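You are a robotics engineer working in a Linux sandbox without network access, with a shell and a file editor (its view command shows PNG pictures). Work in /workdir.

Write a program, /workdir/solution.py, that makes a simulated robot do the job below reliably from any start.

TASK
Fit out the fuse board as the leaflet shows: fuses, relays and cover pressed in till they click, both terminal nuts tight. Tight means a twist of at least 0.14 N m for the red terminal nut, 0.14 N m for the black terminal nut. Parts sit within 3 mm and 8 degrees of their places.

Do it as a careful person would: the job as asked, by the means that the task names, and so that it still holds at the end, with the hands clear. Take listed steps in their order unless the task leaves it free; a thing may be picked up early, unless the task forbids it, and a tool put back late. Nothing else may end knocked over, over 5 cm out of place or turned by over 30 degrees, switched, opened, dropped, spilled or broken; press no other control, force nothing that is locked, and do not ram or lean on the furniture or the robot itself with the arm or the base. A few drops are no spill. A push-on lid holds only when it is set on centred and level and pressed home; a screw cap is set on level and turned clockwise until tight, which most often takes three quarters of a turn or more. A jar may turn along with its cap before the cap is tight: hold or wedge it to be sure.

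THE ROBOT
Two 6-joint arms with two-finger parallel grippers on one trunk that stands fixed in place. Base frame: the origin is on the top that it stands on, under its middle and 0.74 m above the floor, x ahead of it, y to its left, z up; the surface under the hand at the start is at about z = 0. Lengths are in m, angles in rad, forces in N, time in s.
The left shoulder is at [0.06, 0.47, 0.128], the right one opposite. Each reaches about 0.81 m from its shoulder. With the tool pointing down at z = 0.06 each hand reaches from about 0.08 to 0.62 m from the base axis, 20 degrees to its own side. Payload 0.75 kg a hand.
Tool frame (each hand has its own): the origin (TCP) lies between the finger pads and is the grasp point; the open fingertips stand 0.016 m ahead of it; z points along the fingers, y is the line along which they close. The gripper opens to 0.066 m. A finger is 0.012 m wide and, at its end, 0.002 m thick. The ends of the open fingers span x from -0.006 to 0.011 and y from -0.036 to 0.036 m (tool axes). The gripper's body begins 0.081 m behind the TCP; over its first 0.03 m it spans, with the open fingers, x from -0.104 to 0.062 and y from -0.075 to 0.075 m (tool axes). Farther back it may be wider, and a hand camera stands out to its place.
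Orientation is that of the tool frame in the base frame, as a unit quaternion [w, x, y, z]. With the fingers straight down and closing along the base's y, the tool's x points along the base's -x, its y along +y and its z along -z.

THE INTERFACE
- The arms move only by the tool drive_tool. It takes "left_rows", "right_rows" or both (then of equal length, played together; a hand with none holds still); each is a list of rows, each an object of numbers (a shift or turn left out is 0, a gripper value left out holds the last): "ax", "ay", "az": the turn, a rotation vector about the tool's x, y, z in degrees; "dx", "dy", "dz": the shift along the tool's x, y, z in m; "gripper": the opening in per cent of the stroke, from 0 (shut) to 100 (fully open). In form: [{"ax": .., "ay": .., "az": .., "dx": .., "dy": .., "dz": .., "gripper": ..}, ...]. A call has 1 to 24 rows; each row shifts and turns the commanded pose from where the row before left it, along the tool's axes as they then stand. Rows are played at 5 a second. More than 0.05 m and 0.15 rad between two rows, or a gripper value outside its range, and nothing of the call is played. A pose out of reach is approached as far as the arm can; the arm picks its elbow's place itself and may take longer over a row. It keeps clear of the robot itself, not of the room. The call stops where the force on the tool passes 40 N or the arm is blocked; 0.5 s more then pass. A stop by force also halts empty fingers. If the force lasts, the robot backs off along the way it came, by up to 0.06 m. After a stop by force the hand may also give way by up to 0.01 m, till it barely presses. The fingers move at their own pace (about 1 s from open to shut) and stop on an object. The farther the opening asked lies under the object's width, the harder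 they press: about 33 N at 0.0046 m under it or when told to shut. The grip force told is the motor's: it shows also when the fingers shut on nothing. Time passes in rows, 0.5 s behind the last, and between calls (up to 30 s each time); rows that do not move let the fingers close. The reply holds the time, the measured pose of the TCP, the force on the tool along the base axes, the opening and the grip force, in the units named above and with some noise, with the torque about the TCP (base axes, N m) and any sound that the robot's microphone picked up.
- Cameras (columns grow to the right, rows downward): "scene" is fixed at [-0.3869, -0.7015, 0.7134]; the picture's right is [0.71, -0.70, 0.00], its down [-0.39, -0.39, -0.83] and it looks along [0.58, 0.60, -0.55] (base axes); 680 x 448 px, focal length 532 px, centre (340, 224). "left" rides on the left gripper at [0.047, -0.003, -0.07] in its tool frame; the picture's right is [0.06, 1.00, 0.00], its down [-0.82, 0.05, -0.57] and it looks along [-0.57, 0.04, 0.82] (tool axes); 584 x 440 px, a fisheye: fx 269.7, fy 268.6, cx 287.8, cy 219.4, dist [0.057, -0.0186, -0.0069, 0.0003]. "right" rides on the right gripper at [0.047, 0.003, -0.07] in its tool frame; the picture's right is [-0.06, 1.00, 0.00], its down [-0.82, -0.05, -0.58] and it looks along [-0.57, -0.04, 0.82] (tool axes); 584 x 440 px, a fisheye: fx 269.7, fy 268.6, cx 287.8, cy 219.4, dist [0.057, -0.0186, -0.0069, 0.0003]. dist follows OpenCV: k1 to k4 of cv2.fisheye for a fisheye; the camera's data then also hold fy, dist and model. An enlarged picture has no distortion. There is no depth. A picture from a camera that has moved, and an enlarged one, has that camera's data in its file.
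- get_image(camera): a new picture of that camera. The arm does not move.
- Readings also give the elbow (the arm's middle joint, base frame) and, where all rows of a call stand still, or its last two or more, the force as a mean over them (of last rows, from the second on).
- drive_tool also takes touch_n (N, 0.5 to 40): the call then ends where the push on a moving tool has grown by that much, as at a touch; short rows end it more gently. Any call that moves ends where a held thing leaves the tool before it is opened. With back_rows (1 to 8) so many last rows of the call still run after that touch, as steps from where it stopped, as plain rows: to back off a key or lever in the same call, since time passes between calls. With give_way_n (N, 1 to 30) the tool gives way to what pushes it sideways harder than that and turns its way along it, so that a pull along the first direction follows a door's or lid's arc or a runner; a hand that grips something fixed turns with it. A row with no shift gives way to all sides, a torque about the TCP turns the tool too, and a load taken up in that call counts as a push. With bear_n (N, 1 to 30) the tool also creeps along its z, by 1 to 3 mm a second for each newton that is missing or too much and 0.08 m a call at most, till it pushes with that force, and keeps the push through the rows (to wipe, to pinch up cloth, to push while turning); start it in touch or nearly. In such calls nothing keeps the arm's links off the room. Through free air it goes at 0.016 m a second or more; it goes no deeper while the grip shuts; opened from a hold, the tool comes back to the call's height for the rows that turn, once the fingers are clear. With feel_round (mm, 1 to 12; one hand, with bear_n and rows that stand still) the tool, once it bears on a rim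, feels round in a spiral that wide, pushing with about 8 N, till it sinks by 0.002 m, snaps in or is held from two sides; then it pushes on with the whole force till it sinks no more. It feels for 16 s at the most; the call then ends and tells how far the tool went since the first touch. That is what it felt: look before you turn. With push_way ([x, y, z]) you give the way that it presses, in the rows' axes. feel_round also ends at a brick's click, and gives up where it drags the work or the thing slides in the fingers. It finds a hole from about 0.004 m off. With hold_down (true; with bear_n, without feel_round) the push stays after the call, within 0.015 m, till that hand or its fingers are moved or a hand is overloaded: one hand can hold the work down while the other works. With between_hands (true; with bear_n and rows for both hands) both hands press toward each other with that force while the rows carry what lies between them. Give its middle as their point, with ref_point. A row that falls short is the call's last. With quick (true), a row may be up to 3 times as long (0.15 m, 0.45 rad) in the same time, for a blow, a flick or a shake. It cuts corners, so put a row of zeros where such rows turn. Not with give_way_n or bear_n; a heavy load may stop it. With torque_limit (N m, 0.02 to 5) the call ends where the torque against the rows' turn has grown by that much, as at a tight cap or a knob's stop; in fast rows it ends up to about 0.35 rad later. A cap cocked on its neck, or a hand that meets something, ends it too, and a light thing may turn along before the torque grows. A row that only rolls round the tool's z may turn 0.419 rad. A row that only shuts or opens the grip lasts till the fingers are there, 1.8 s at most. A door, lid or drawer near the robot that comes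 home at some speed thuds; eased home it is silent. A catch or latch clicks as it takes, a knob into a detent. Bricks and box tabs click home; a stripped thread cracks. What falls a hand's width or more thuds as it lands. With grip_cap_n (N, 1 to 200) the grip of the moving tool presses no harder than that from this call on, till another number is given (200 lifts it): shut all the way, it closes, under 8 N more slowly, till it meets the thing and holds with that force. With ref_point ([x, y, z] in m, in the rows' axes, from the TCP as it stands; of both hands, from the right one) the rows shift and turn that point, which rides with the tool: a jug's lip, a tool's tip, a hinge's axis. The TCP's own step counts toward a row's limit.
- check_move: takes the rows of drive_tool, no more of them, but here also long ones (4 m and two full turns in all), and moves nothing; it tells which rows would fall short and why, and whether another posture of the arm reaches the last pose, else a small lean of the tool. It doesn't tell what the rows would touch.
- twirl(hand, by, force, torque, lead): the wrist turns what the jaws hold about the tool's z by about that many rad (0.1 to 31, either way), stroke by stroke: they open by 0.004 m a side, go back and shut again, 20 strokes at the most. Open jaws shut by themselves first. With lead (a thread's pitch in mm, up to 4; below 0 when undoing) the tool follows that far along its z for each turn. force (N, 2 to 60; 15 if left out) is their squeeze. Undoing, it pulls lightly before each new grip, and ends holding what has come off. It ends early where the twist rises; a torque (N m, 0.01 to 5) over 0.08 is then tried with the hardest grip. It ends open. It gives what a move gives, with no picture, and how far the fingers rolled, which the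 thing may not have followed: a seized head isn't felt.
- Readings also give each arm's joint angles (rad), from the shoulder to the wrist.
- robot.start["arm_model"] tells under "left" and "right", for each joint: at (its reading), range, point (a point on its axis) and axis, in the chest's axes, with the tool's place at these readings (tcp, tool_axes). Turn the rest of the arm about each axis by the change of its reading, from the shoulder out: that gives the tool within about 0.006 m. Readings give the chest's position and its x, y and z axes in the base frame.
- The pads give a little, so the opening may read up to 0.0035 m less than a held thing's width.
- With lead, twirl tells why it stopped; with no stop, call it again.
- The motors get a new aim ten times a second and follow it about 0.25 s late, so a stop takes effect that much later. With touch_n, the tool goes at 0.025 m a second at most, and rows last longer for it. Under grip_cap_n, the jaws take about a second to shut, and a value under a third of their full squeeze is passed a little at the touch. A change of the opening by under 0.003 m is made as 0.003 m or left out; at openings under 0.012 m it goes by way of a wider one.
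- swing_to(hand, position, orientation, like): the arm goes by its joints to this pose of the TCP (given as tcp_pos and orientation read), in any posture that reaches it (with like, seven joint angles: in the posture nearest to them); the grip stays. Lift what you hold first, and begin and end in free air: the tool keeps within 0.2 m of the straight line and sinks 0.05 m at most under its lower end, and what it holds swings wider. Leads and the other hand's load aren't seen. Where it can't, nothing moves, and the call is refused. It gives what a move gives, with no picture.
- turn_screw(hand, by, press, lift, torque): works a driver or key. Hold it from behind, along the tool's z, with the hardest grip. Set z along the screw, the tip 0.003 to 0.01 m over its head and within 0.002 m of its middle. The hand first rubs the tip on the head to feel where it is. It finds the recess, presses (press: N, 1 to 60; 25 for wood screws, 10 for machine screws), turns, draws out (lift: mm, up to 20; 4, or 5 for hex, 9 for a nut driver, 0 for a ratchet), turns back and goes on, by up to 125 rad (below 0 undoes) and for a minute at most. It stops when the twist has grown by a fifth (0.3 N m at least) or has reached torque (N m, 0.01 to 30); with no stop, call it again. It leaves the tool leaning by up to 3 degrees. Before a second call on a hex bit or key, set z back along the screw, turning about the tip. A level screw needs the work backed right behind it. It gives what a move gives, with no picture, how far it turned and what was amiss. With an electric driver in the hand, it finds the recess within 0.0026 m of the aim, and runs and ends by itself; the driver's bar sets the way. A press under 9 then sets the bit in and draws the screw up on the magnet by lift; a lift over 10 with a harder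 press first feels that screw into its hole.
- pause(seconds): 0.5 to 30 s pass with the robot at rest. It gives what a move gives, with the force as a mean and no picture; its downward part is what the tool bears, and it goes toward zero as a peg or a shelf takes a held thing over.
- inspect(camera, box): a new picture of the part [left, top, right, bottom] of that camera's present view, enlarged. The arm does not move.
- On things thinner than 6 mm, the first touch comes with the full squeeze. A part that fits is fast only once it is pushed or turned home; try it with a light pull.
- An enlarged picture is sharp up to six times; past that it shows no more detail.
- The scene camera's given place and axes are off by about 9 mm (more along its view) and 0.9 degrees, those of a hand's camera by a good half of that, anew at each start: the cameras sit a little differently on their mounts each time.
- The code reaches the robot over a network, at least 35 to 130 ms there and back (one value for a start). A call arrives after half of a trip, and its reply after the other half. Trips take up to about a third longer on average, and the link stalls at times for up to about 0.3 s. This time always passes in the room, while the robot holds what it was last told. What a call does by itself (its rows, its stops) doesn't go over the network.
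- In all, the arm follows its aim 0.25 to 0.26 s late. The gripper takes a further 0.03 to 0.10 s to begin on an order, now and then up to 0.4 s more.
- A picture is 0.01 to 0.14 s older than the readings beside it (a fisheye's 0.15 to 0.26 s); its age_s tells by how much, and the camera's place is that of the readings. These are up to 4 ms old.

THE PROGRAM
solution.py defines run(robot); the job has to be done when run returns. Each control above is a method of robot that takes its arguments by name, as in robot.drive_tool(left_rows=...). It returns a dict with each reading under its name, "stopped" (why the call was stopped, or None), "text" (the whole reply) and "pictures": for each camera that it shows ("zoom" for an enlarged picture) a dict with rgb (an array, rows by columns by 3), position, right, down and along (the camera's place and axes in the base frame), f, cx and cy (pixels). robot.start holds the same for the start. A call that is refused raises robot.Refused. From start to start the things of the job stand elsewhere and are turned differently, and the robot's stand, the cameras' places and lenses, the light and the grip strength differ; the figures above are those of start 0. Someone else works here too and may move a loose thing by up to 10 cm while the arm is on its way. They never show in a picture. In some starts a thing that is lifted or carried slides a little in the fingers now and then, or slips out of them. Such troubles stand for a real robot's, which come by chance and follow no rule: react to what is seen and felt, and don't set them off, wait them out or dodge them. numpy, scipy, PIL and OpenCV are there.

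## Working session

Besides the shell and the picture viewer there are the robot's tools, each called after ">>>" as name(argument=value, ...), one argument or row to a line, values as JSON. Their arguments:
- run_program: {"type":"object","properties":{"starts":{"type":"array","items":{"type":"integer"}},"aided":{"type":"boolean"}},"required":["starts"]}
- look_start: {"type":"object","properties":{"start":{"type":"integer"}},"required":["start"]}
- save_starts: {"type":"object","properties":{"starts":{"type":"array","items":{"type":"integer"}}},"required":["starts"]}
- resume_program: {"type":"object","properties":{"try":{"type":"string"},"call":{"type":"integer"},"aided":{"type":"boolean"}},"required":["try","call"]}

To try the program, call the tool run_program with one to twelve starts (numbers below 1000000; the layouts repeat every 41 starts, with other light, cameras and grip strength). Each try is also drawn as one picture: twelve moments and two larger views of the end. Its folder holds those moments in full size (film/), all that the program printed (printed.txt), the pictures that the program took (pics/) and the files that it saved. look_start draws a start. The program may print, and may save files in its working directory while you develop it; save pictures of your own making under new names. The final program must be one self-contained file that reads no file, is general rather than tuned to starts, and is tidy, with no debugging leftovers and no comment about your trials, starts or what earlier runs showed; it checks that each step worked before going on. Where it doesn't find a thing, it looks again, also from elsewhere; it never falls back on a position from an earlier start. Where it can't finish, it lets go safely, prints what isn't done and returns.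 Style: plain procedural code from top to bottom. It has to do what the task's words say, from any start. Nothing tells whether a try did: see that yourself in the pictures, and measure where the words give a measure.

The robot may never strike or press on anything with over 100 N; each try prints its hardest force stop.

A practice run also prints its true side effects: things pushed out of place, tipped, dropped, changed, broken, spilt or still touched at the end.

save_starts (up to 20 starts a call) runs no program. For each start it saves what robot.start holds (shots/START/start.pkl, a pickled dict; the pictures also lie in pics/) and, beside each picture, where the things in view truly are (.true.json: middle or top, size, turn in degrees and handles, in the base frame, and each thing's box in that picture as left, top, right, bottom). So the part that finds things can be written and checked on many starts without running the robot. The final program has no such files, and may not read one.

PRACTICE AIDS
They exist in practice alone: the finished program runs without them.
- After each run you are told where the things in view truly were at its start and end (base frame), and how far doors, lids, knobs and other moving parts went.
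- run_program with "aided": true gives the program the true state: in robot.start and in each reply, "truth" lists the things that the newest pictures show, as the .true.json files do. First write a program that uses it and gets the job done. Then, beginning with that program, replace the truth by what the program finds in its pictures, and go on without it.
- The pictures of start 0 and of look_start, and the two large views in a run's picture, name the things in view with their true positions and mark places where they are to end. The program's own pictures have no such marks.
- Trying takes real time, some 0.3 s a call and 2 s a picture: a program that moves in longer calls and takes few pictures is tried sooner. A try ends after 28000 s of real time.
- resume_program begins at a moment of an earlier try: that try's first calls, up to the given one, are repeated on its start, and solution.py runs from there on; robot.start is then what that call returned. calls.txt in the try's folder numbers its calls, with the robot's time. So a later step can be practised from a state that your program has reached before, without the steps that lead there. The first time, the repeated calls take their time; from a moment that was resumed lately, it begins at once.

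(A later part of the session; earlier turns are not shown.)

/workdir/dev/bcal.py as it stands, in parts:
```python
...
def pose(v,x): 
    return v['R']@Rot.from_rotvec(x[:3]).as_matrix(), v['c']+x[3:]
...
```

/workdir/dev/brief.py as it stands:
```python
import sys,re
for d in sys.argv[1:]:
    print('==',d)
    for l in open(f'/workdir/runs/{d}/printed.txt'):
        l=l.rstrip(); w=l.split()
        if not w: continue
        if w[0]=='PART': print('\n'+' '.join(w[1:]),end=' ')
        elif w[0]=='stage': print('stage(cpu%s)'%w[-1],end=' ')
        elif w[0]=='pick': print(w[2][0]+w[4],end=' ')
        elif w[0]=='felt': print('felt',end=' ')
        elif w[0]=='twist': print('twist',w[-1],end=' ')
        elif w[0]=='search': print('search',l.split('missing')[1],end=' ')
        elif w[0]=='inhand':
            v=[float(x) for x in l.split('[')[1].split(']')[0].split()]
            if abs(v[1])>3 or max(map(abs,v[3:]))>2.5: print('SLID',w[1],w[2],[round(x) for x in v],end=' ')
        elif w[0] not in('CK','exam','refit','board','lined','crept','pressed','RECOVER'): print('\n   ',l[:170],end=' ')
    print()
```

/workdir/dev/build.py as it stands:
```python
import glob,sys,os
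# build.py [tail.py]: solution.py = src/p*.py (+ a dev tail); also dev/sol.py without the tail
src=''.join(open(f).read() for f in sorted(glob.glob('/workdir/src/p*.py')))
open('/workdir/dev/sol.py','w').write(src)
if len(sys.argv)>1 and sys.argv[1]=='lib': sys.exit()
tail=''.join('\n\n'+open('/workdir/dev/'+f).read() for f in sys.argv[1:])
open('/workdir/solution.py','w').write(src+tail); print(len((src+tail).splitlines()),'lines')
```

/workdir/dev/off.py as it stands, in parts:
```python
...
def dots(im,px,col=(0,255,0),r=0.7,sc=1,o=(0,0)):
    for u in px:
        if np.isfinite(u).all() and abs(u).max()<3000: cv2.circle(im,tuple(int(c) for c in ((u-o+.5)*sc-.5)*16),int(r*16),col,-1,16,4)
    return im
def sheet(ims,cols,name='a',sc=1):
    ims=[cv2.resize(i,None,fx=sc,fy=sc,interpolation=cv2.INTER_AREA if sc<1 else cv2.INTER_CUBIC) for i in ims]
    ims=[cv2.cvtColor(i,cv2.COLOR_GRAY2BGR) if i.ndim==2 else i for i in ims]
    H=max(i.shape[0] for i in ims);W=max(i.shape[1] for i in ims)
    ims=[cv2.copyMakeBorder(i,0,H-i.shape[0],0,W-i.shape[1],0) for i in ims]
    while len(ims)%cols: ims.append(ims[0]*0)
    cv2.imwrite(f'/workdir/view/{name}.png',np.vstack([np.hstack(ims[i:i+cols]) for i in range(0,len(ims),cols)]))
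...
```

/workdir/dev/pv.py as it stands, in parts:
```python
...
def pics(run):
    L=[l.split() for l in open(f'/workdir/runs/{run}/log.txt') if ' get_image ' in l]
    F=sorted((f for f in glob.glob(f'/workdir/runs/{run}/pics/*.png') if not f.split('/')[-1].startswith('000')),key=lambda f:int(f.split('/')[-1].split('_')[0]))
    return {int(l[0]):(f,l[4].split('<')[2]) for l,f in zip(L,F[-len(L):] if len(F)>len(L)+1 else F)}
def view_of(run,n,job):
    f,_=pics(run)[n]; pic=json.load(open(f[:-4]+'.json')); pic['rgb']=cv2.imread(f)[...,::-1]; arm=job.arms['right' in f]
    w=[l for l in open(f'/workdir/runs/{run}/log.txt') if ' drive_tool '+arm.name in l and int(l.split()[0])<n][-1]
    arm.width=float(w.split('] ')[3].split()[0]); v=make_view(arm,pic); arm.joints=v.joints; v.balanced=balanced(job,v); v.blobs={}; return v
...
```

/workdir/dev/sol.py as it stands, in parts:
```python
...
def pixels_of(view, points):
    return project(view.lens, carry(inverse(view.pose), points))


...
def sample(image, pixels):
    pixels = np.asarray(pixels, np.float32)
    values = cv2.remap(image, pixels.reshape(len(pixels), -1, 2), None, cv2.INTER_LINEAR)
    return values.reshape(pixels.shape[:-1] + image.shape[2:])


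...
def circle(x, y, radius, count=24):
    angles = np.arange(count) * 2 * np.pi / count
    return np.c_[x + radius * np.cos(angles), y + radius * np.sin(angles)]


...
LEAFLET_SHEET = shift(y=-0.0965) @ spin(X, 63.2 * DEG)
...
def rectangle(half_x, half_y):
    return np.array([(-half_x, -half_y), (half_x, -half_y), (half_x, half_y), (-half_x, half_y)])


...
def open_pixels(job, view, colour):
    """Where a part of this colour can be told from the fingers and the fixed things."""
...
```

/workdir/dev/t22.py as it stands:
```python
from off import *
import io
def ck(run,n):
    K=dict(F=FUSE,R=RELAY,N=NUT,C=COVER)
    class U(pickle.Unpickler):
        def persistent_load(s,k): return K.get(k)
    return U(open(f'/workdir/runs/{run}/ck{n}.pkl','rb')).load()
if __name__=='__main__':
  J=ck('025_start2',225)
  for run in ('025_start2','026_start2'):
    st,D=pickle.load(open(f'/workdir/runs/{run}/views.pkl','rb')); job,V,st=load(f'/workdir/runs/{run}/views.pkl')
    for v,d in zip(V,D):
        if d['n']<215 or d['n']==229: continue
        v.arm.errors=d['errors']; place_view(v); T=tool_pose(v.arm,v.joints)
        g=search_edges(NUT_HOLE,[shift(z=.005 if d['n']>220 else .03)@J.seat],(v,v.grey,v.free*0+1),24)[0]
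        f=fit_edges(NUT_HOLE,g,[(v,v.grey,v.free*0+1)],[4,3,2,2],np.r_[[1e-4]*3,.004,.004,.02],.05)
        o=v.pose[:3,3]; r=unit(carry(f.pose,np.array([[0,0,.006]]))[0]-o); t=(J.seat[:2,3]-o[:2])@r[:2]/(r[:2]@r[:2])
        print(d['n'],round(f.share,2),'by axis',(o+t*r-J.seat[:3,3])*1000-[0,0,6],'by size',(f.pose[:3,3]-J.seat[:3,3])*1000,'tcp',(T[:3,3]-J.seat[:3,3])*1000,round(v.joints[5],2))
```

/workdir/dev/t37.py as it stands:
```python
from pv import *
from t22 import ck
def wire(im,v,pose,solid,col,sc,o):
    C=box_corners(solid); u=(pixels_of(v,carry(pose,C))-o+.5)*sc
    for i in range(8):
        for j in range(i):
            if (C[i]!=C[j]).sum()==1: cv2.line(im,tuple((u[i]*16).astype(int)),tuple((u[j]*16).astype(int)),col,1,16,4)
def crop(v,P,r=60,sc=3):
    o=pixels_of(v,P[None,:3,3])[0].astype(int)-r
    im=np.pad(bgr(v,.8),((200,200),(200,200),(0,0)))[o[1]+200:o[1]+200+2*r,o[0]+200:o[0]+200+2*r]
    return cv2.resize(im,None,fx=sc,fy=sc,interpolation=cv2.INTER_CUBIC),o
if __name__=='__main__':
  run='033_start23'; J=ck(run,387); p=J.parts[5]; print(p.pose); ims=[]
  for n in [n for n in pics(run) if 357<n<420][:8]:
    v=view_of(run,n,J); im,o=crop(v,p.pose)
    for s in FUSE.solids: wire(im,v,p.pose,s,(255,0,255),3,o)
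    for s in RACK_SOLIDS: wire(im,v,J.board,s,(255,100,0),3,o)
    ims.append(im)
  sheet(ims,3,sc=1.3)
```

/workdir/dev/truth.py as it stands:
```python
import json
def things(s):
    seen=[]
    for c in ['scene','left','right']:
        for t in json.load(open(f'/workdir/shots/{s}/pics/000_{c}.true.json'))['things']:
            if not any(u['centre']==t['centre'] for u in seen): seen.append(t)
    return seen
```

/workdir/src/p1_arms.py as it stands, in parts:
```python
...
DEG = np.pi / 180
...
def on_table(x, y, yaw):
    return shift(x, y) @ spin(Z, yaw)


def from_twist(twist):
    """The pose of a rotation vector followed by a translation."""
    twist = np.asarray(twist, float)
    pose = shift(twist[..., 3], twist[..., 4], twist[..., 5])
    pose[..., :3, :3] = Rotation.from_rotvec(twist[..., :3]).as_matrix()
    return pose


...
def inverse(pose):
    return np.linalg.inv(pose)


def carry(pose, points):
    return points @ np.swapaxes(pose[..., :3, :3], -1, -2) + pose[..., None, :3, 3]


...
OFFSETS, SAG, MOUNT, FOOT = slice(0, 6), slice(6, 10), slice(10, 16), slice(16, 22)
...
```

>>> run_program(
  starts=[23,37,36],
)

```text
start 23: the program ran to its end; ended at 1606 s after 905 calls; force stops 0; side effects: none; picture: runs/034_start23/film.png
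truly, at the start (base frame, m): blue fuse middle [0.244, 0.192, 0.009], turned 90.0 degrees; red fuse middle [0.073, -0.083, 0.005], turned -170.0 degrees; orange fuse middle [0.316, 0.263, 0.008], turned 178.0 degrees; green fuse middle [0.248, 0.308, 0.02], turned 180.0 degrees; yellow fuse middle [0.365, -0.035, 0.005], turned -45.0 degrees; green fuse middle [0.034, 0.141, 0.005], turned -140.0 degrees; yellow fuse middle [0.351, 0.235, 0.005], turned 2.0 degrees; orange fuse middle [0.132, 0.182, 0.005], turned -51.0 degrees; black relay middle [0.14, 0.135, 0.018], turned -2.0 degrees; cream relay middle [0.433, 0.389, 0.018], turned -100.0 degrees; red terminal nut middle [-0.042, -0.197, 0.008], turned 10.0 degrees; black terminal nut middle [0.071, -0.349, 0.008], turned -152.0 degrees; fuse cover middle [0.36, -0.251, 0.033], turned -135.0 degrees; leaflet middle [0.518, 0.123, 0.133], turned -92.0 degrees
truly, at the end (base frame, m): blue fuse middle [0.284, 0.106, 0.043], turned -89.0 degrees; red fuse middle [0.284, 0.073, 0.043], turned 90.0 degrees; orange fuse middle [0.284, 0.04, 0.043], turned -90.0 degrees; green fuse middle [0.248, 0.308, 0.02], turned 180.0 degrees; yellow fuse middle [0.365, -0.035, 0.005], turned -45.0 degrees; green fuse middle [0.034, 0.141, 0.005], turned -140.0 degrees; yellow fuse middle [0.351, 0.235, 0.005], turned 2.0 degrees; orange fuse middle [0.236, 0.007, 0.043], turned -90.0 degrees; black relay middle [0.14, 0.135, 0.018], turned -2.0 degrees; cream relay middle [0.433, 0.389, 0.018], turned -100.0 degrees; red terminal nut middle [-0.042, -0.197, 0.008], turned 10.0 degrees; black terminal nut middle [0.071, -0.349, 0.008], turned -152.0 degrees; fuse cover middle [0.36, -0.251, 0.033], turned -135.0 degrees
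', array([-0.12, -0.99,  0.07]), 'sure', 0.09)
  stage [-69.29 -69.29 -69.29 375.   375.     4.5 ] cpu 12
  pick 345@414 left cost 9.6 [-163.15    0.     76.08    9.96   -0.     18.15] 0.035
Setback with the green fuse: something is in the fingers' way.
  RECOVER 354@441
CK 354 
PART 5 green fuse 354@441
  exam 358@446 (array([252.57, 300.85,  19.72]), 'zaxis', array([-0.14, -0.99,  0.05]), 'sure', 0.07)
  stage [-46.73  80.93  46.73 375.   400.     4.5 ] cpu 19
  pick 384@446 left cost 14.4 [  0.    90.01   0.   -16.3    0.     9.  ] 0.035
Setback with the green fuse: something is in the fingers' way.
  RECOVER 392@482
CK 392 
PART 7 orange fuse 392@482
  exam 396@488 (array([131.23, 185.1 ,   4.  ]), 'zaxis', array([-0.62,  0.79,  0.  ]), 'sure', 0.17)
  pick 398@488 left cost 8.3 [169.69  -0.    60.09 -15.01   0.    11.39] 0.041
    inhand 407@502 0.92 [ 0.08 -0.   -0.2  -1.18  0.11  0.04]
    refit [-0.79  0.01  0.08  0.26 -0.7  -1.37] w 0.0278
    inhand 411@509 1.0 [ 0.05  0.    0.01 -0.02 -0.13  0.27]
    inhand 413@511 1.0 [-0.01 -0.    0.11 -0.1   0.02  0.11]
    board [ 0.21 -0.66  0.97]
    lined 415@513 [-0.03  0.1  -0.18 -0.34 -0.32 14.34] 3 
    crept 416@515 [-0.03 -0.09 -0.21  0.69 -0.41  8.88] 3 
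    pressed 419@518 [ 0.07 -0.09 -0.46  1.48 -0.38  0.41] 4 
CK 421 
PART 10 black terminal nut 421@522
  search 499@711 87 missing ['blackterminal nut']
  exam 499@711 None
Setback with the black terminal nut: it is not to be seen.
  RECOVER 499@711
CK 499 
PART 10 black terminal nut 499@711
  search 567@860 109 missing ['blackterminal nut']
Setback with the black terminal nut: it is not to be seen.
  RECOVER 567@860
CK 567 
PART 10 black terminal nut 567@860
  search 602@928 120 missing []
  search 681@1119 146 missing ['blackterminal nut']
  exam 681@1119 None
Setback with the black terminal nut: it is not to be seen.
  RECOVER 681@1119
CK 681 
PART 10 black terminal nut 681@1119
  search 757@1287 170 missing ['blackterminal nut']
Setback with the black terminal nut: it is not to be seen.
  RECOVER 757@1287
CK 757 
PART 10 black terminal nut 757@1287
  search 824@1426 192 missing ['blackterminal nut']
Setback with the black terminal nut: it is not to be seen.
  RECOVER 824@1426
CK 824 
PART 10 black terminal nut 824@1426
  search 905@1606 216 missing ['blackterminal nut']
Setback with the black terminal nut: it is not to be seen.
  RECOVER 905@1606
END t 1606.0 calls 905 pics 216 {'thud': 0, 'pop': 0, 'crack': 0, 'left the tool': 0, 'snap': 4}

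start 37: the program ran to its end; ended at 390 s after 191 calls; force stops 0; side effects: none; picture: runs/034_start37/film.png
truly, at the start (base frame, m): blue fuse middle [0.271, -0.002, 0.005], turned -172.0 degrees; red fuse middle [0.218, 0.013, 0.005], turned -44.0 degrees; orange fuse middle [0.489, 0.149, 0.005], turned 52.0 degrees; green fuse middle [0.483, 0.048, 0.005], turned -114.0 degrees; yellow fuse middle [0.087, 0.101, 0.005], turned 91.0 degrees; green fuse middle [0.382, 0.313, 0.02], turned -90.0 degrees; yellow fuse middle [0.16, 0.315, 0.005], turned 118.0 degrees; orange fuse middle [0.451, -0.016, 0.005], turned -7.0 degrees; black relay middle [0.249, 0.079, 0.018], turned -92.0 degrees; cream relay middle [0.193, -0.053, 0.018], turned 171.0 degrees; red terminal nut middle [0.471, -0.064, 0.008], turned 56.0 degrees; black terminal nut middle [0.291, -0.256, 0.008], turned 135.0 degrees; fuse cover middle [0.346, -0.415, 0.033], turned 145.0 degrees; leaflet middle [0.636, -0.017, 0.133], turned -93.0 degrees
truly, at the end (base frame, m): blue fuse middle [0.384, 0.106, 0.044], turned 89.0 degrees; red fuse middle [0.218, 0.013, 0.005], turned -44.0 degrees; orange fuse middle [0.489, 0.149, 0.005], turned 52.0 degrees; green fuse middle [0.384, 0.007, 0.043], turned 90.0 degrees; yellow fuse middle [0.087, 0.101, 0.005], turned 91.0 degrees; green fuse middle [0.336, 0.073, 0.043], turned -91.0 degrees; yellow fuse middle [0.16, 0.315, 0.005], turned 118.0 degrees; orange fuse middle [0.451, -0.016, 0.005], turned -7.0 degrees; black relay middle [0.249, 0.079, 0.018], turned -92.0 degrees; cream relay middle [0.193, -0.053, 0.018], turned 171.0 degrees; red terminal nut middle [0.471, -0.064, 0.008], turned 56.0 degrees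; black terminal nut middle [0.291, -0.256, 0.008], turned 135.0 degrees; fuse cover middle [0.346, -0.415, 0.033], turned 145.0 degrees; leaflet middle [0.636, -0.017, 0.133], turned -93.0 degrees
pick 82@184 right cost 5.9 [ 90.01  -0.   155.9  -11.12   0.   -13.35] 0.041
Setback with the green fuse: something is in the fingers' way.
  RECOVER 87@202
CK 87 
PART 3 green fuse 87@202
  exam 92@217 (array([492.34,  57.94,   6.01]), 'zaxis', array([0.42, 0.89, 0.18]), 'sure', 0.06)
  stage [-110.41   29.58  110.41  425.   -225.      4.5 ] cpu 5
  pick 92@217 right cost 8.8 [  0.    60.     0.   -15.62   0.    -5.55] 0.041
    inhand 102@241 None [ 0.  0.  0.  0.  0. -0.]
    refit [-2.26  1.42  0.    0.71 -1.1  -5.37] w 0.0281
    inhand 104@245 None [ 0.  0.  0.  0.  0. -0.]
  exam 112@256 (array([ 423.67, -221.1 ,    7.28]), 'zaxis', array([-0.83,  0.45, -0.33]), 'sure', 0.1)
  stage [ -23.51  -87.76  -23.51  450.   -250.      4.5 ] cpu 6
  pick 113@256 right cost 3.3 [ -0.   -90.01  -0.    13.3    0.    -4.5 ] 0.041
    inhand 126@282 None [0. 0. 0. 0. 0. 0.]
    refit [-1.17  1.42  1.2  -3.66 -2.85  1.8 ] w 0.0281
    inhand 128@284 0.56 [ 0.18  0.02 -0.03  1.11  0.08  0.53]
  exam 136@296 (array([ 455.1 , -250.  ,    4.05]), 'zaxis', array([-0.87,  0.5 ,  0.  ]), 'sure', 0.1)
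  pick 136@296 right cost 5.3 [169.69  -0.    60.09 -14.92   0.     8.89] 0.041
    inhand 145@310 0.6 [-0.09  0.    0.25 -1.61  0.03  0.61]
    refit [-0.49  0.01  0.08  0.94 -0.78 -1.2 ] w 0.0281
    inhand 147@316 0.96 [-0.01  0.   -0.09  0.44  0.06  0.48]
    inhand 149@318 1.0 [-0.01  0.   -0.05 -0.03 -0.01  0.13]
    board [-0.91  0.24  1.36]
    lined 153@323 [-0.04 -0.34 -0.44 -0.41 -0.29 14.59] 1 
    crept 154@324 [-0.16 -0.07  0.11 -0.71 -0.56  8.65] 1 
    pressed 157@328 [-0.47 -0.26  0.14 -1.01 -0.24  0.1 ] 2 
CK 159 
PART 5 green fuse 159@331
  exam 170@353 (array([386.46, 310.71,  23.64]), 'zaxis', array([ 0.08, -0.79,  0.6 ]), 'sure', 0.05)
  pick 170@353 left cost 3.5 [177.28  -0.    31.26 -11.25   0.     8.99] 0.041
    inhand 179@371 None [ 0. -0. -0.  0.  0.  0.]
    refit [ 0.89  0.04 -0.77 -0.36 -0.74 -0.93] w 0.0281
    inhand 181@374 0.76 [ 0.14 -0.    0.57 -0.54 -0.25  0.39]
    inhand 183@376 0.88 [ 0.06 -0.    0.35  0.07  0.03  0.34]
    board [-0.22  0.05  0.43]
    lined 184@377 [ 0.04 -0.01 -0.03  0.43 -0.08 15.63] 2 
    crept 185@379 [ 0.54 -0.63  0.14  1.16  0.97 12.94] 2 
    felt 186@384 [ 1.03 -0.84  0.08 -0.47  0.5   5.5 ] 2 stopped in row 2 (left hand): it sank and bears again, or is
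    pressed 189@387 [ 0.87 -0.83  0.17 -0.31  0.42  0.69] 3 
END t 389.6 calls 191 pics 52 {'thud': 0, 'pop': 0, 'crack': 0, 'left the tool': 0, 'snap': 3}

start 36: the program ran to its end; ended at 693 s after 446 calls; force stops 0; side effects: none; picture: runs/034_start36/film.png
truly, at the start (base frame, m): blue fuse middle [0.429, 0.03, 0.005], turned -137.0 degrees; red fuse middle [0.269, 0.251, 0.025], turned -140.0 degrees; orange fuse middle [0.418, 0.088, 0.005], turned 171.0 degrees; green fuse middle [0.185, 0.226, 0.005], turned 93.0 degrees; yellow fuse middle [0.143, 0.009, 0.005], turned 121.0 degrees; green fuse middle [0.081, 0.222, 0.005], turned -178.0 degrees; yellow fuse middle [0.162, 0.095, 0.005], turned 87.0 degrees; orange fuse middle [0.212, -0.016, 0.005], turned -117.0 degrees; black relay middle [0.415, -0.056, 0.018], turned 130.0 degrees; cream relay middle [0.201, -0.153, 0.018], turned 73.0 degrees; red terminal nut middle [0.085, -0.208, 0.008], turned -69.0 degrees; black terminal nut middle [0.184, -0.409, 0.008], turned 52.0 degrees; fuse cover middle [0.369, -0.367, 0.033], turned -144.0 degrees; leaflet middle [0.605, -0.101, 0.133], turned -90.0 degrees
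truly, at the end (base frame, m): blue fuse middle [0.334, 0.006, 0.043], turned -91.0 degrees; red fuse middle [0.334, -0.027, 0.043], turned -90.0 degrees; orange fuse middle [0.418, 0.088, 0.005], turned 171.0 degrees; green fuse middle [0.334, -0.093, 0.043], turned 90.0 degrees; yellow fuse middle [0.143, 0.009, 0.005], turned 121.0 degrees; green fuse middle [0.081, 0.222, 0.005], turned -178.0 degrees; yellow fuse middle [0.162, 0.095, 0.005], turned 87.0 degrees; orange fuse middle [0.212, -0.016, 0.005], turned -117.0 degrees; black relay middle [0.415, -0.056, 0.018], turned 130.0 degrees; cream relay middle [0.201, -0.153, 0.018], turned 73.0 degrees; red terminal nut middle [0.085, -0.208, 0.008], turned -69.0 degrees; black terminal nut middle [0.274, -0.21, 0.038], turned -37.0 degrees; fuse cover middle [0.369, -0.367, 0.033], turned -144.0 degrees; leaflet middle [0.605, -0.101, 0.133], turned -90.0 degrees
-0.  ]), 'sure', 0.15)
  pick 150@303 right cost 5.6 [  -0.   -138.01   -0.     14.7     0.      7.36] 0.041
Setback with the green fuse: something is in the fingers' way.
  RECOVER 154@315
CK 154 
PART 3 green fuse 154@315
  exam 161@329 (array([189.01, 222.72,   6.21]), 'zaxis', array([ 0.08, -1.  ,  0.01]), 'sure', 0.12)
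  pick 161@329 right cost 8.2 [  -0.   -135.01   -0.     11.88    0.      5.52] 0.041
Setback with the green fuse: it is not where it was.
  RECOVER 165@339
CK 165 
PART 3 green fuse 165@339
  exam 172@354 (array([188.68, 222.88,   4.58]), 'zaxis', array([ 0.07, -1.  , -0.  ]), 'sure', 0.14)
  pick 172@354 right cost 9.6 [  -0.   -138.01   -0.     14.7     0.      7.36] 0.041
    inhand 181@371 0.64 [-0.04 -0.   -0.01  0.24  0.3   1.38]
    refit [-0.09  0.02  0.01  1.61 -0.25 -0.47] w 0.0278
    inhand 184@379 1.0 [-0.01  0.   -0.23 -0.37 -0.46  0.92]
    inhand 186@380 0.92 [ 0.08  0.    0.17 -0.    0.04  0.13]
    board [-1.66  0.36  1.35]
    lined 188@383 [-0.19 -0.13  0.11  0.25  0.08 14.63] 2 
    crept 189@385 [-0.14 -0.01 -0.16  0.54  0.59 10.04] 2 
    felt 190@390 [ 0.39  1.13 -0.19  0.14  0.35  4.55] 2 stopped in row 2 (right hand): it sank and bears again, or i
    pressed 193@393 [ 0.18  1.15 -0.46  0.51  0.41 -0.38] 3 
CK 195 
PART 10 black terminal nut 195@396
  exam 203@404 (array([ 190.99, -407.7 ,    9.8 ]), 'zaxis', array([0., 0., 1.]), 'sure', 0.2)
  stage [  -0.     -0.    -90.01  250.   -300.     10.  ] cpu 7
  pick 331@404 right cost 2.7 [  44.08 -164.51    3.86   -0.03   -0.02    8.43] 0.036
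    inhand 340@444 None [0. 0. 0. 0. 0. 0.]
    refit [-0.73 -0.37 -0.21  0.33 -1.   -0.01] w 0.0236
    inhand 343@448 None [0. 0. 0. 0. 0. 0.]
  exam 355@462 (array([ 250.89, -299.56,    9.54]), 'zaxis', array([0., 0., 1.]), 'sure', 0.2)
  pick 356@462 right cost 2.1 [  0.   180.01   0.    -0.     0.    10.3 ] 0.036
    inhand 365@474 0.8 [ 0.    0.    0.   -0.59 -0.01 -0.34]
    refit [ 0.    0.    0.   -0.63 -0.44 -0.03] w 0.0236
    inhand 368@477 1.0 [ 0.    0.    0.    0.29  0.05 -0.34]
    inhand 370@478 1.0 [ 0.    0.    0.    0.22 -0.02 -0.33]
    board [-0.  0.  0.]
    lined 371@480 [ 0.34 -0.07 -0.   -0.27 -0.68 16.06] 3 
    crept 372@481 [-0.    0.05  0.   -0.01 -0.86 10.61] 3 
    felt 374@500 [ 1.85 -0.86 -1.14  0.05 -1.86  3.7 ] 3 stopped in row 1 (right hand): the force on the tool changed
    twist 444@690 True
END t 692.8 calls 446 pics 64 {'thud': 0, 'pop': 0, 'crack': 0, 'left the tool': 0, 'snap': 3}
```

```bash
cd /workdir/dev; python3 brief.py 034_start23 034_start37 034_start36 | cut -c1-200; sed -n 150,154p ../runs/034_start36/log.txt | cut -c1-220; sed -n 82,88p ../runs/034_start37/log.txt | cut -c1-220; grep -A8 "^PART 3" ../runs/034_start37/printed.txt | head -12;  python3 pv.py 034_start37 76-115
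```

```text
== 034_start23
search  [] 
    ODD [('the blue fuse', array([ -1.34,  96.25,  31.05, 254.97, 191.74,   9.73])), ('the red fuse', array([ -8.3 ,  83.18,   7.62,  81.33, -83.82,   5.42])), ('the orange f 
0 blue fuse 38@79 l4.9 
1 red fuse 74@132 r6.6 felt 
2 orange fuse 98@190 stage(cpu14) l3.4 l6.3 
5 green fuse 173@280 stage(cpu16) l8.0 
    Setback with the green fuse: something is in the fingers' way. 
5 green fuse 207@315 stage(cpu13) l9.6 
    Setback with the green fuse: something is in the fingers' way. 
5 green fuse 238@345 stage(cpu16) l9.6 
    Setback with the green fuse: something is in the fingers' way. 
5 green fuse 274@379 stage(cpu11) l12.9 
    Setback with the green fuse: something is in the fingers' way. 
5 green fuse 310@409 stage(cpu12) l9.6 
    Setback with the green fuse: something is in the fingers' way. 
5 green fuse 354@441 stage(cpu19) l14.4 
    Setback with the green fuse: something is in the fingers' way. 
7 orange fuse 392@482 l8.3 
10 black terminal nut 421@522 search  ['blackterminal nut'] 
    Setback with the black terminal nut: it is not to be seen. 
10 black terminal nut 499@711 search  ['blackterminal nut'] 
    Setback with the black terminal nut: it is not to be seen. 
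10 black terminal nut 567@860 search  [] search  ['blackterminal nut'] 
    Setback with the black terminal nut: it is not to be seen. 
10 black terminal nut 681@1119 search  ['blackterminal nut'] 
    Setback with the black terminal nut: it is not to be seen. 
10 black terminal nut 757@1287 search  ['blackterminal nut'] 
    Setback with the black terminal nut: it is not to be seen. 
10 black terminal nut 824@1426 search  ['blackterminal nut'] 
    Setback with the black terminal nut: it is not to be seen. 
    END t 1606.0 calls 905 pics 216 {'thud': 0, 'pop': 0, 'crack': 0, 'left the tool': 0, 'snap': 4} 
== 034_start37
search  [] 
    ODD [('the blue fuse', array([  -1.05, -106.52,    1.89,  272.45,   -0.59,    7.26])), ('the green fuse', array([-48.35,  83.29,  60.61, 493.95,  55.96,   6.29])), ('the  
0 blue fuse 34@79 stage(cpu26) l3.9 
    Setback with the blue fuse: something is in the fingers' way. 
0 blue fuse 53@132 l6.1 felt 
3 green fuse 78@178 stage(cpu5) r5.9 
    Setback with the green fuse: something is in the fingers' way. 
3 green fuse 87@202 stage(cpu5) r8.8 stage(cpu6) r3.3 r5.3 
5 green fuse 159@331 l3.5 felt 
    END t 389.6 calls 191 pics 52 {'thud': 0, 'pop': 0, 'crack': 0, 'left the tool': 0, 'snap': 3} 
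== 034_start36
search  [] 
    ODD [('the blue fuse', array([-39.02,  97.68,  32.29, 439.28,  37.9 ,   6.5 ])), ('the red fuse', array([ -3.42,   2.69,  38.8 , 273.21, 254.08,  30.38])), ('the green fu 
0 blue fuse 62@150 stage(cpu10) l4.0 l5.4 felt 
1 red fuse 107@245 l2.5 
3 green fuse 146@296 r5.6 
    Setback with the green fuse: something is in the fingers' way. 
3 green fuse 154@315 r8.2 
    Setback with the green fuse: it is not where it was. 
3 green fuse 165@339 r9.6 felt 
10 black terminal nut 195@396 stage(cpu7) r2.7 r2.1 felt twist True 
    END t 692.8 calls 446 pics 64 {'thud': 0, 'pop': 0, 'crack': 0, 'left the tool': 0, 'snap': 3} 
150 303.2 get_image left look<look<glance<look_at<examine<g {'camera': 'left'}     
151 307.7 drive_tool left travel<use<pick_up<g {'left_rows': 14} [0.2654, 0.4481, 0.3908] [-1.3, 0.6, 1.3] [-0.02, 0.26, -0.05] 0.0659 []
152 313.1 drive_tool right travel<pick_up<g<fetch {'right_rows': 24} [0.1894, 0.1807, 0.0287] [-1.6, -4.9, 0.2] [-0.12, 0.03, 0.13] 0.041 []
153 313.1 get_image right look<look<pick_up<g<fetch<fit_part {'camera': 'right'}     
154 314.7 drive_tool right glide<pick_up<g<fetch {'right_rows': 4} [0.1919, 0.1991, 0.0244] [-2.0, -7.9, 0.1] [0.07, 0.02, -0.08] 0.041 []
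82 184.5 get_image left look<look<glance<look_at<examine<g {'camera': 'left'}     
83 194.8 drive_tool left travel<use<pick_up<g {'left_rows': 19} [0.2683, 0.449, 0.3905] [1.4, -1.5, 0.4] [0.05, -0.24, 0.07] 0.066 []
84 199.6 drive_tool right travel<pick_up<g<fetch {'right_rows': 21} [0.4809, 0.0193, 0.0294] [-3.8, -4.4, -0.7] [-0.03, 0.0, 0.03] 0.0409 []
85 199.6 get_image right look<look<pick_up<g<fetch<fit_part {'camera': 'right'}     
86 201.1 drive_tool right glide<pick_up<g<fetch {'right_rows': 4} [0.4815, 0.0329, 0.0183] [-3.2, -3.5, -0.4] [0.01, 0.04, 0.02] 0.0409 []
87 202.3 drive_tool right glide<pick_up<g<fetch {'right_rows': 3} [0.4828, 0.0388, 0.0165] [-9.8, -10.6, 0.1] [0.16, -0.11, -0.07] 0.0409 []
88 207.2 drive_tool right travel<use<glance<look_at {'right_rows': 21} [0.2633, -0.4486, 0.3866] [-1.1, -0.7, -0.1] [0.04, -0.12, 0.03] 0.0409 []
PART 3 green fuse 78@178
  exam 82@184 (array([491.86,  57.31,   6.6 ]), 'zaxis', array([0.39, 0.92, 0.06]), 'sure', 0.08)
  stage [  69.29   69.29  -69.29  450.   -225.      4.5 ] cpu 5
  pick 82@184 right cost 5.9 [ 90.01  -0.   155.9  -11.12   0.   -13.35] 0.041
Setback with the green fuse: something is in the fingers' way.
  RECOVER 87@202
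CK 87 
PART 3 green fuse 87@202
  exam 92@217 (array([492.34,  57.94,   6.01]), 'zaxis', array([0.42, 0.89, 0.18]), 'sure', 0.06)
  stage [-110.41   29.58  110.41  425.   -225.      4.5 ] cpu 5
  pick 92@217 right cost 8.8 [  0.    60.     0.   -15.62   0.    -5.55] 0.041
    inhand 102@241 None [ 0.  0.  0.  0.  0. -0.]
```

View /workdir/view/a.png

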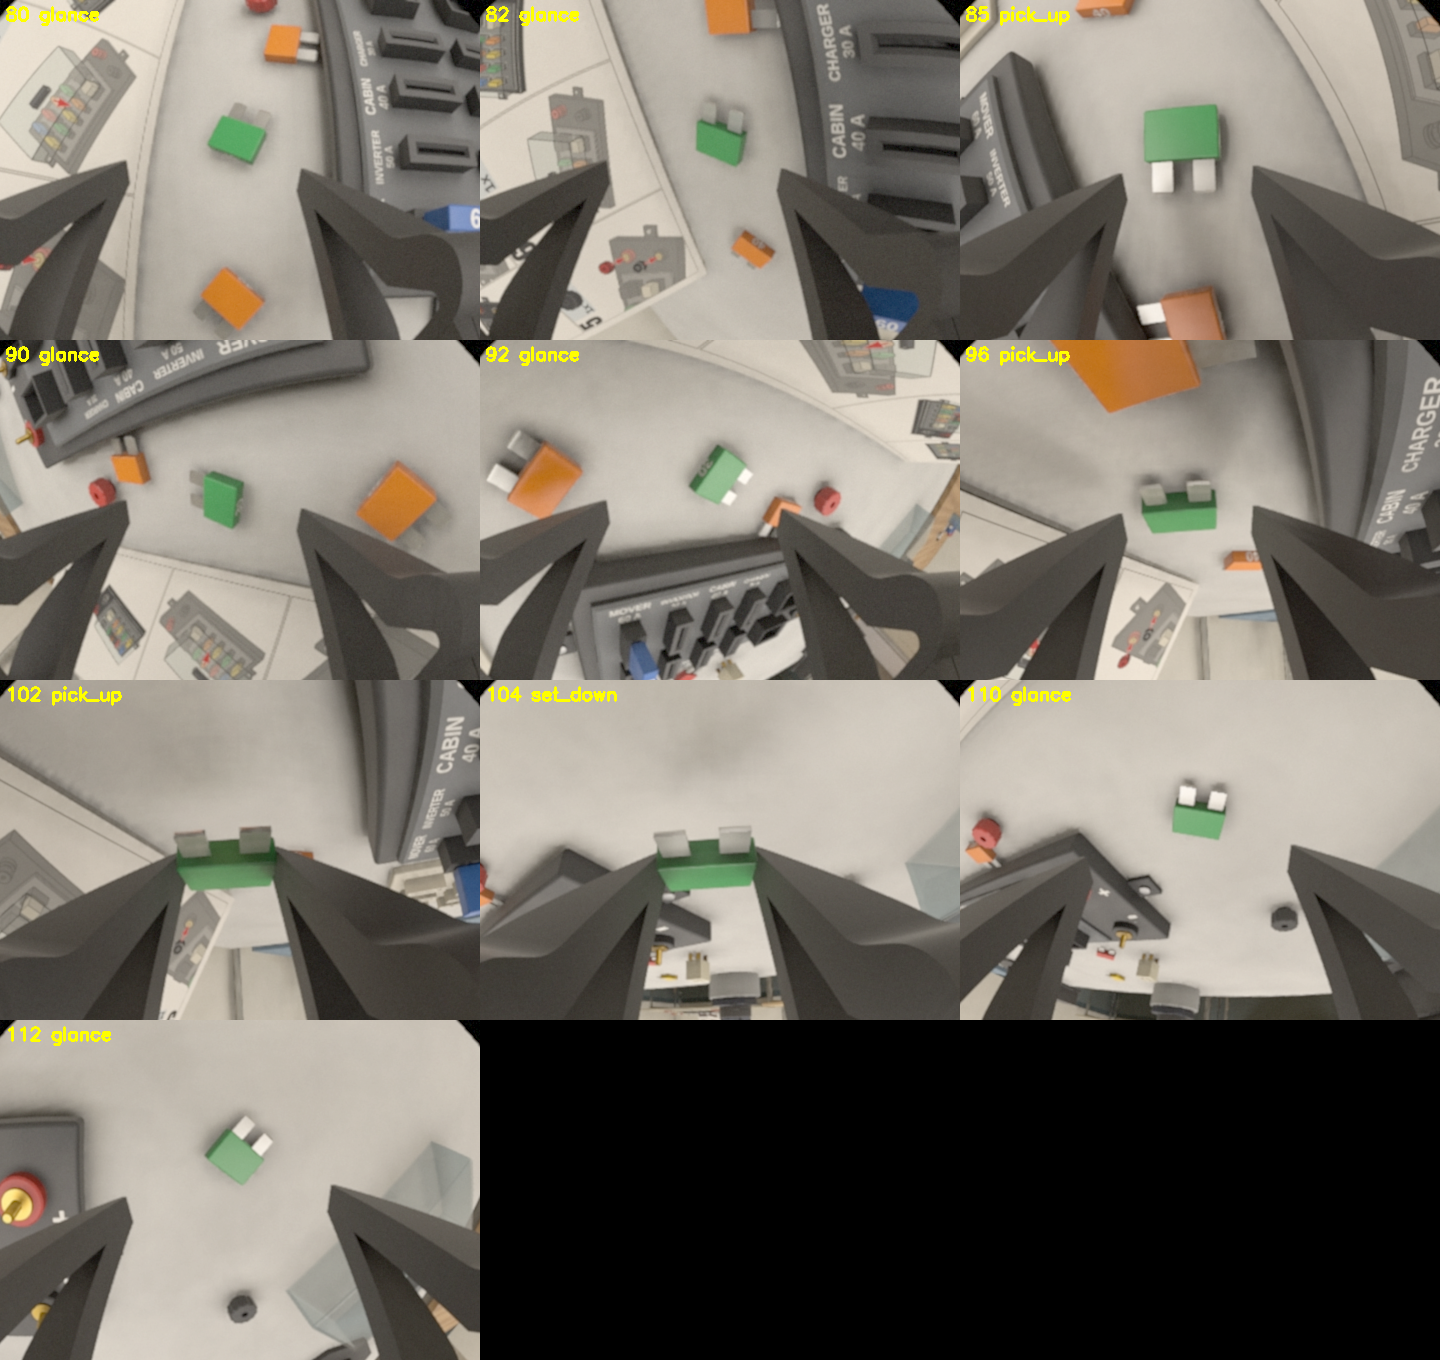

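```bash
cd /workdir/dev; grep -A3 "^PART 10" ../runs/034_start23/printed.txt | head -8; python3 pv.py 034_start23 421-445
```

```text
PART 10 black terminal nut 421@522
  search 499@711 87 missing ['blackterminal nut']
  exam 499@711 None
Setback with the black terminal nut: it is not to be seen.
--
PART 10 black terminal nut 499@711
  search 567@860 109 missing ['blackterminal nut']
Setback with the black terminal nut: it is not to be seen.
```

View /workdir/view/a.png

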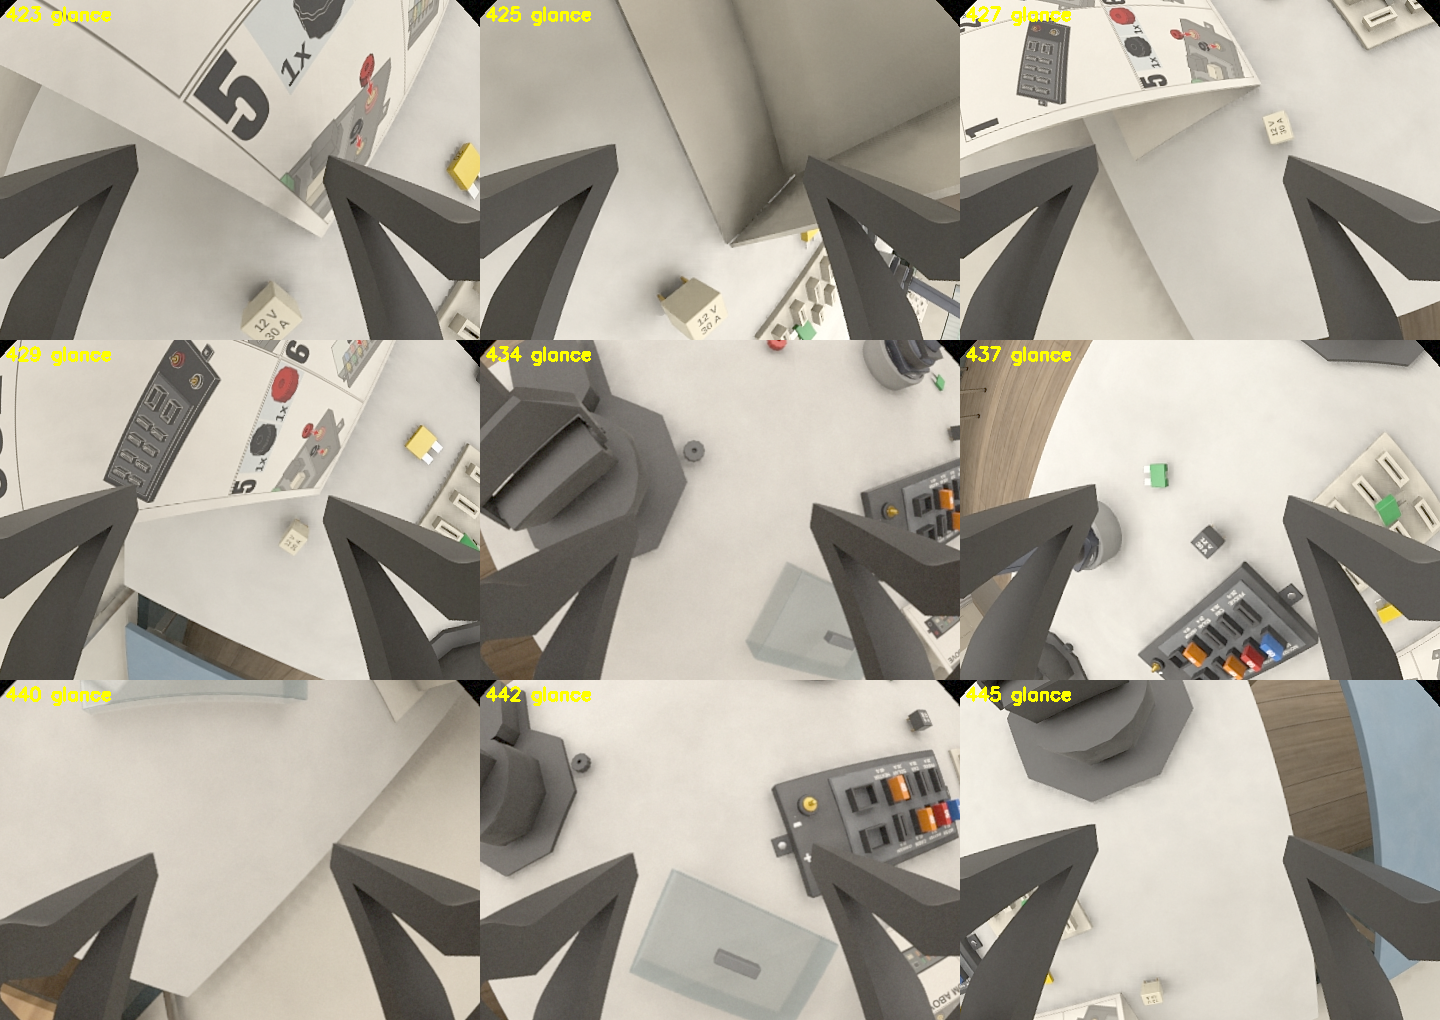

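```bash
cd /workdir/dev; python3 build.py lib; cat > t39.py <<'E'
from t37 import *
import re
from truth import things
for run in sorted(os.listdir('/workdir/runs')):
    cks=sorted(int(re.findall(r'\d+',f)[0]) for f in os.listdir(f'/workdir/runs/{run}') if f.startswith('ck'))
    S=int(run.split('start')[1])
    if not cks or S>39 or run<'026': continue
    J=ck(run,cks[0]); L=J.fixtures['leaflet'][0]@inverse(LEAFLET_SHEET); t=[t for t in things(S) if t['name']=='leaflet']
    if t: print(run,L[:2,3]*1000-np.array(t[0]['centre'][:2])*1000,round(np.arctan2(L[1,0],L[0,0])/DEG-t[0]['yaw'],1),t[0]['size'])
run='034_start23'; J=ck(run,421); print(J.parts[10].pose[:3,3]); ims=[]
for n in (423,427,429,434,442,445):
    v=view_of(run,n,J); im=bgr(v,.8)
    f=open_pixels(J,v,'black'); im[f==0]=im[f==0]//2+np.array([80,0,0],np.uint8)
    for a in J.arms:
        for r,z,c in ((.1,.01,(0,255,0)),(.1,0,(0,0,255))):
            P=carry(a.shoulder@from_twist(a.errors[FOOT]),np.c_[circle(0,0,r,8),np.full(8,z-.128)]); dots(im,pixels_of(v,P),c,1.5)
    ims.append(im)
sheet(ims,3)
E
python3 t39.py
```

```text
026_start2 [  1. -14.] 1.0 [0.42, 0.193, 0.265]
029_start5 [ 7.22 -9.  ] -0.4 [0.42, 0.193, 0.265]
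030_start10 [-4.17  6.  ] -0.8 [0.42, 0.193, 0.265]
030_start13 [ 6.14 17.06] 0.6 [0.42, 0.193, 0.265]
033_start23 [ 10.7  -39.13] -1.2 [0.42, 0.193, 0.265]
033_start35 [ 5.64 13.93] 0.4 [0.42, 0.193, 0.265]
033_start4 [ -1. -19.] 0.2 [0.42, 0.193, 0.265]
033_start7 [13.85  3.23] 0.4 [0.42, 0.193, 0.265]
034_start23 [ 10.7  -39.13] -1.2 [0.42, 0.193, 0.265]
034_start36 [10.76 17.02] 1.2 [0.42, 0.193, 0.265]
034_start37 [9.44 1.01] 1.0 [0.42, 0.193, 0.265]
[0.51 0.31 0.02]
```

View /workdir/view/a.png

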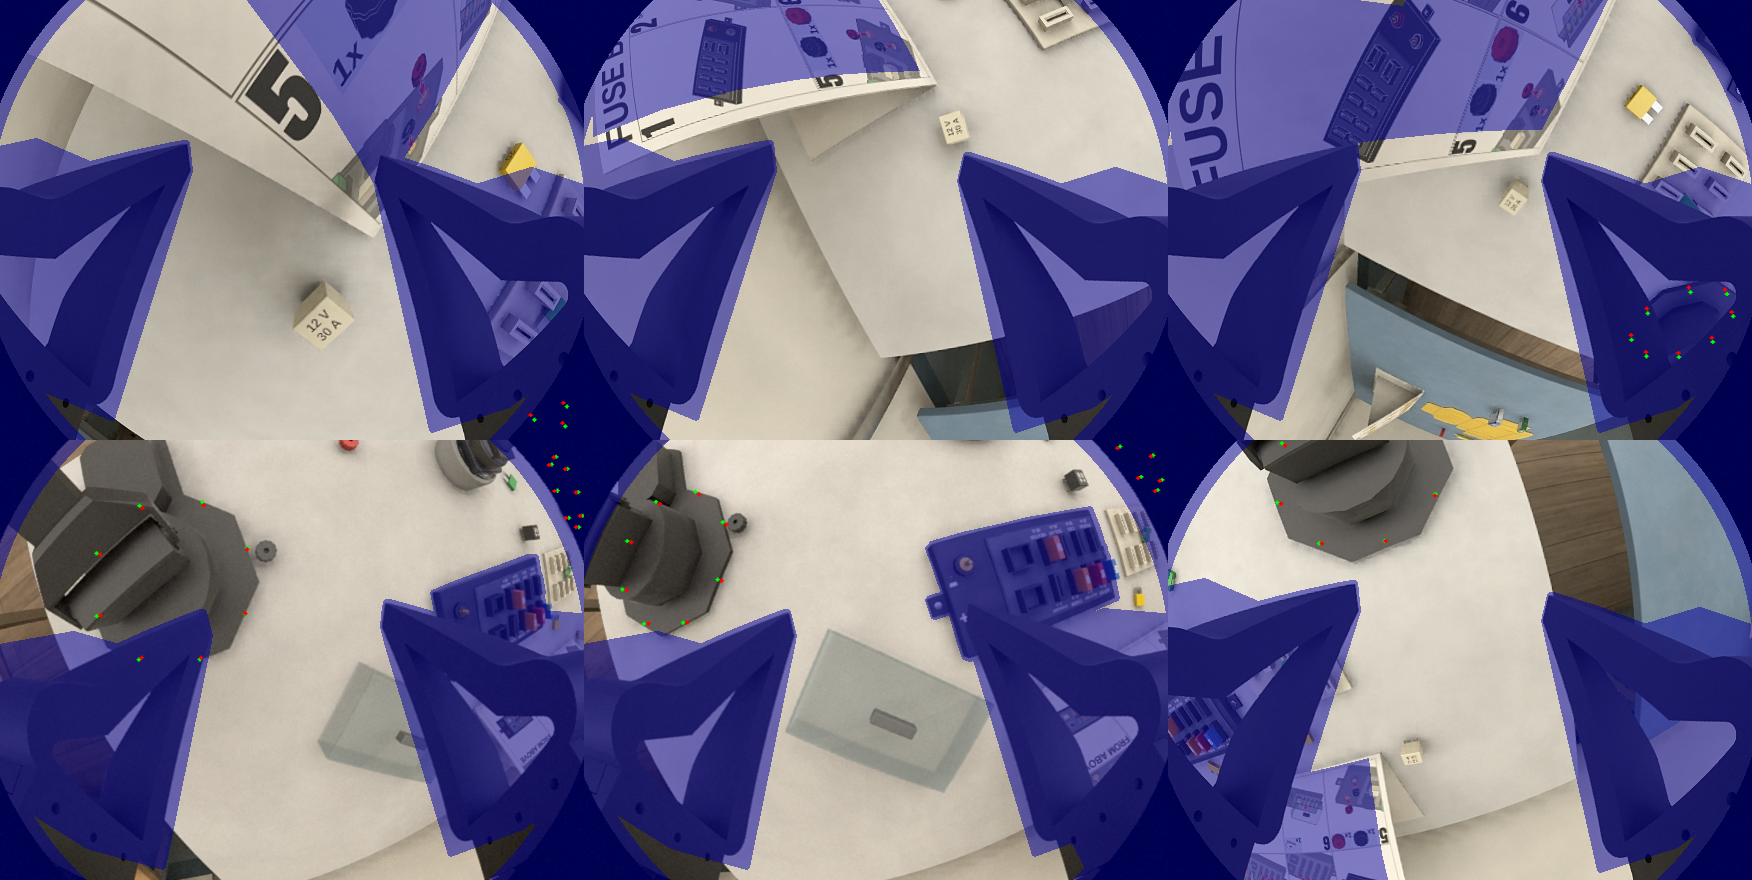

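```bash
cd /workdir/dev; cat > t40.py <<'E'
from t37 import *
import re
from truth import things
def survey_views(run):
    cks=sorted(int(re.findall(r'\d+',f)[0]) for f in os.listdir(f'/workdir/runs/{run}') if f.startswith('ck'))
    J=ck(run,cks[0]); P=pics(run)
    L=[int(l.split()[0]) for l in open(f'/workdir/runs/{run}/log.txt') if ' get_image ' in l and 'survey' in l]
    return J,[view_of(run,n,J) for n in L]
RUNS=['029_start5','030_start10','030_start13','033_start35','033_start4','033_start7','034_start23','034_start36','034_start37']
if __name__=='__main__':
  ims=[]
  for run in RUNS:
    J,V=survey_views(run); t=[t for t in things(int(run.split('start')[1])) if t['name']=='leaflet'][0]
    S=on_table(*t['centre'][:2],t['yaw']*DEG)@LEAFLET_SHEET
    across,up=np.meshgrid(np.arange(-.28,.28,.002),np.arange(.32,-.02,-.002)); P=carry(S,np.stack([across,up,0*up],-1))
    for v in sorted(V,key=lambda v:-sample(v.free,pixels_of(v,P)).sum())[:2]:
        im=sample(bgr(v,1.),pixels_of(v,P))*(.4+.6*sample(v.free,pixels_of(v,P)))[...,None]; im=im.astype(np.uint8)
        cv2.rectangle(im,(35,11),(245,160),(0,0,255)); ims.append(im)
  sheet(ims,6)
E
python3 t40.py
```

```text
(no output)
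```

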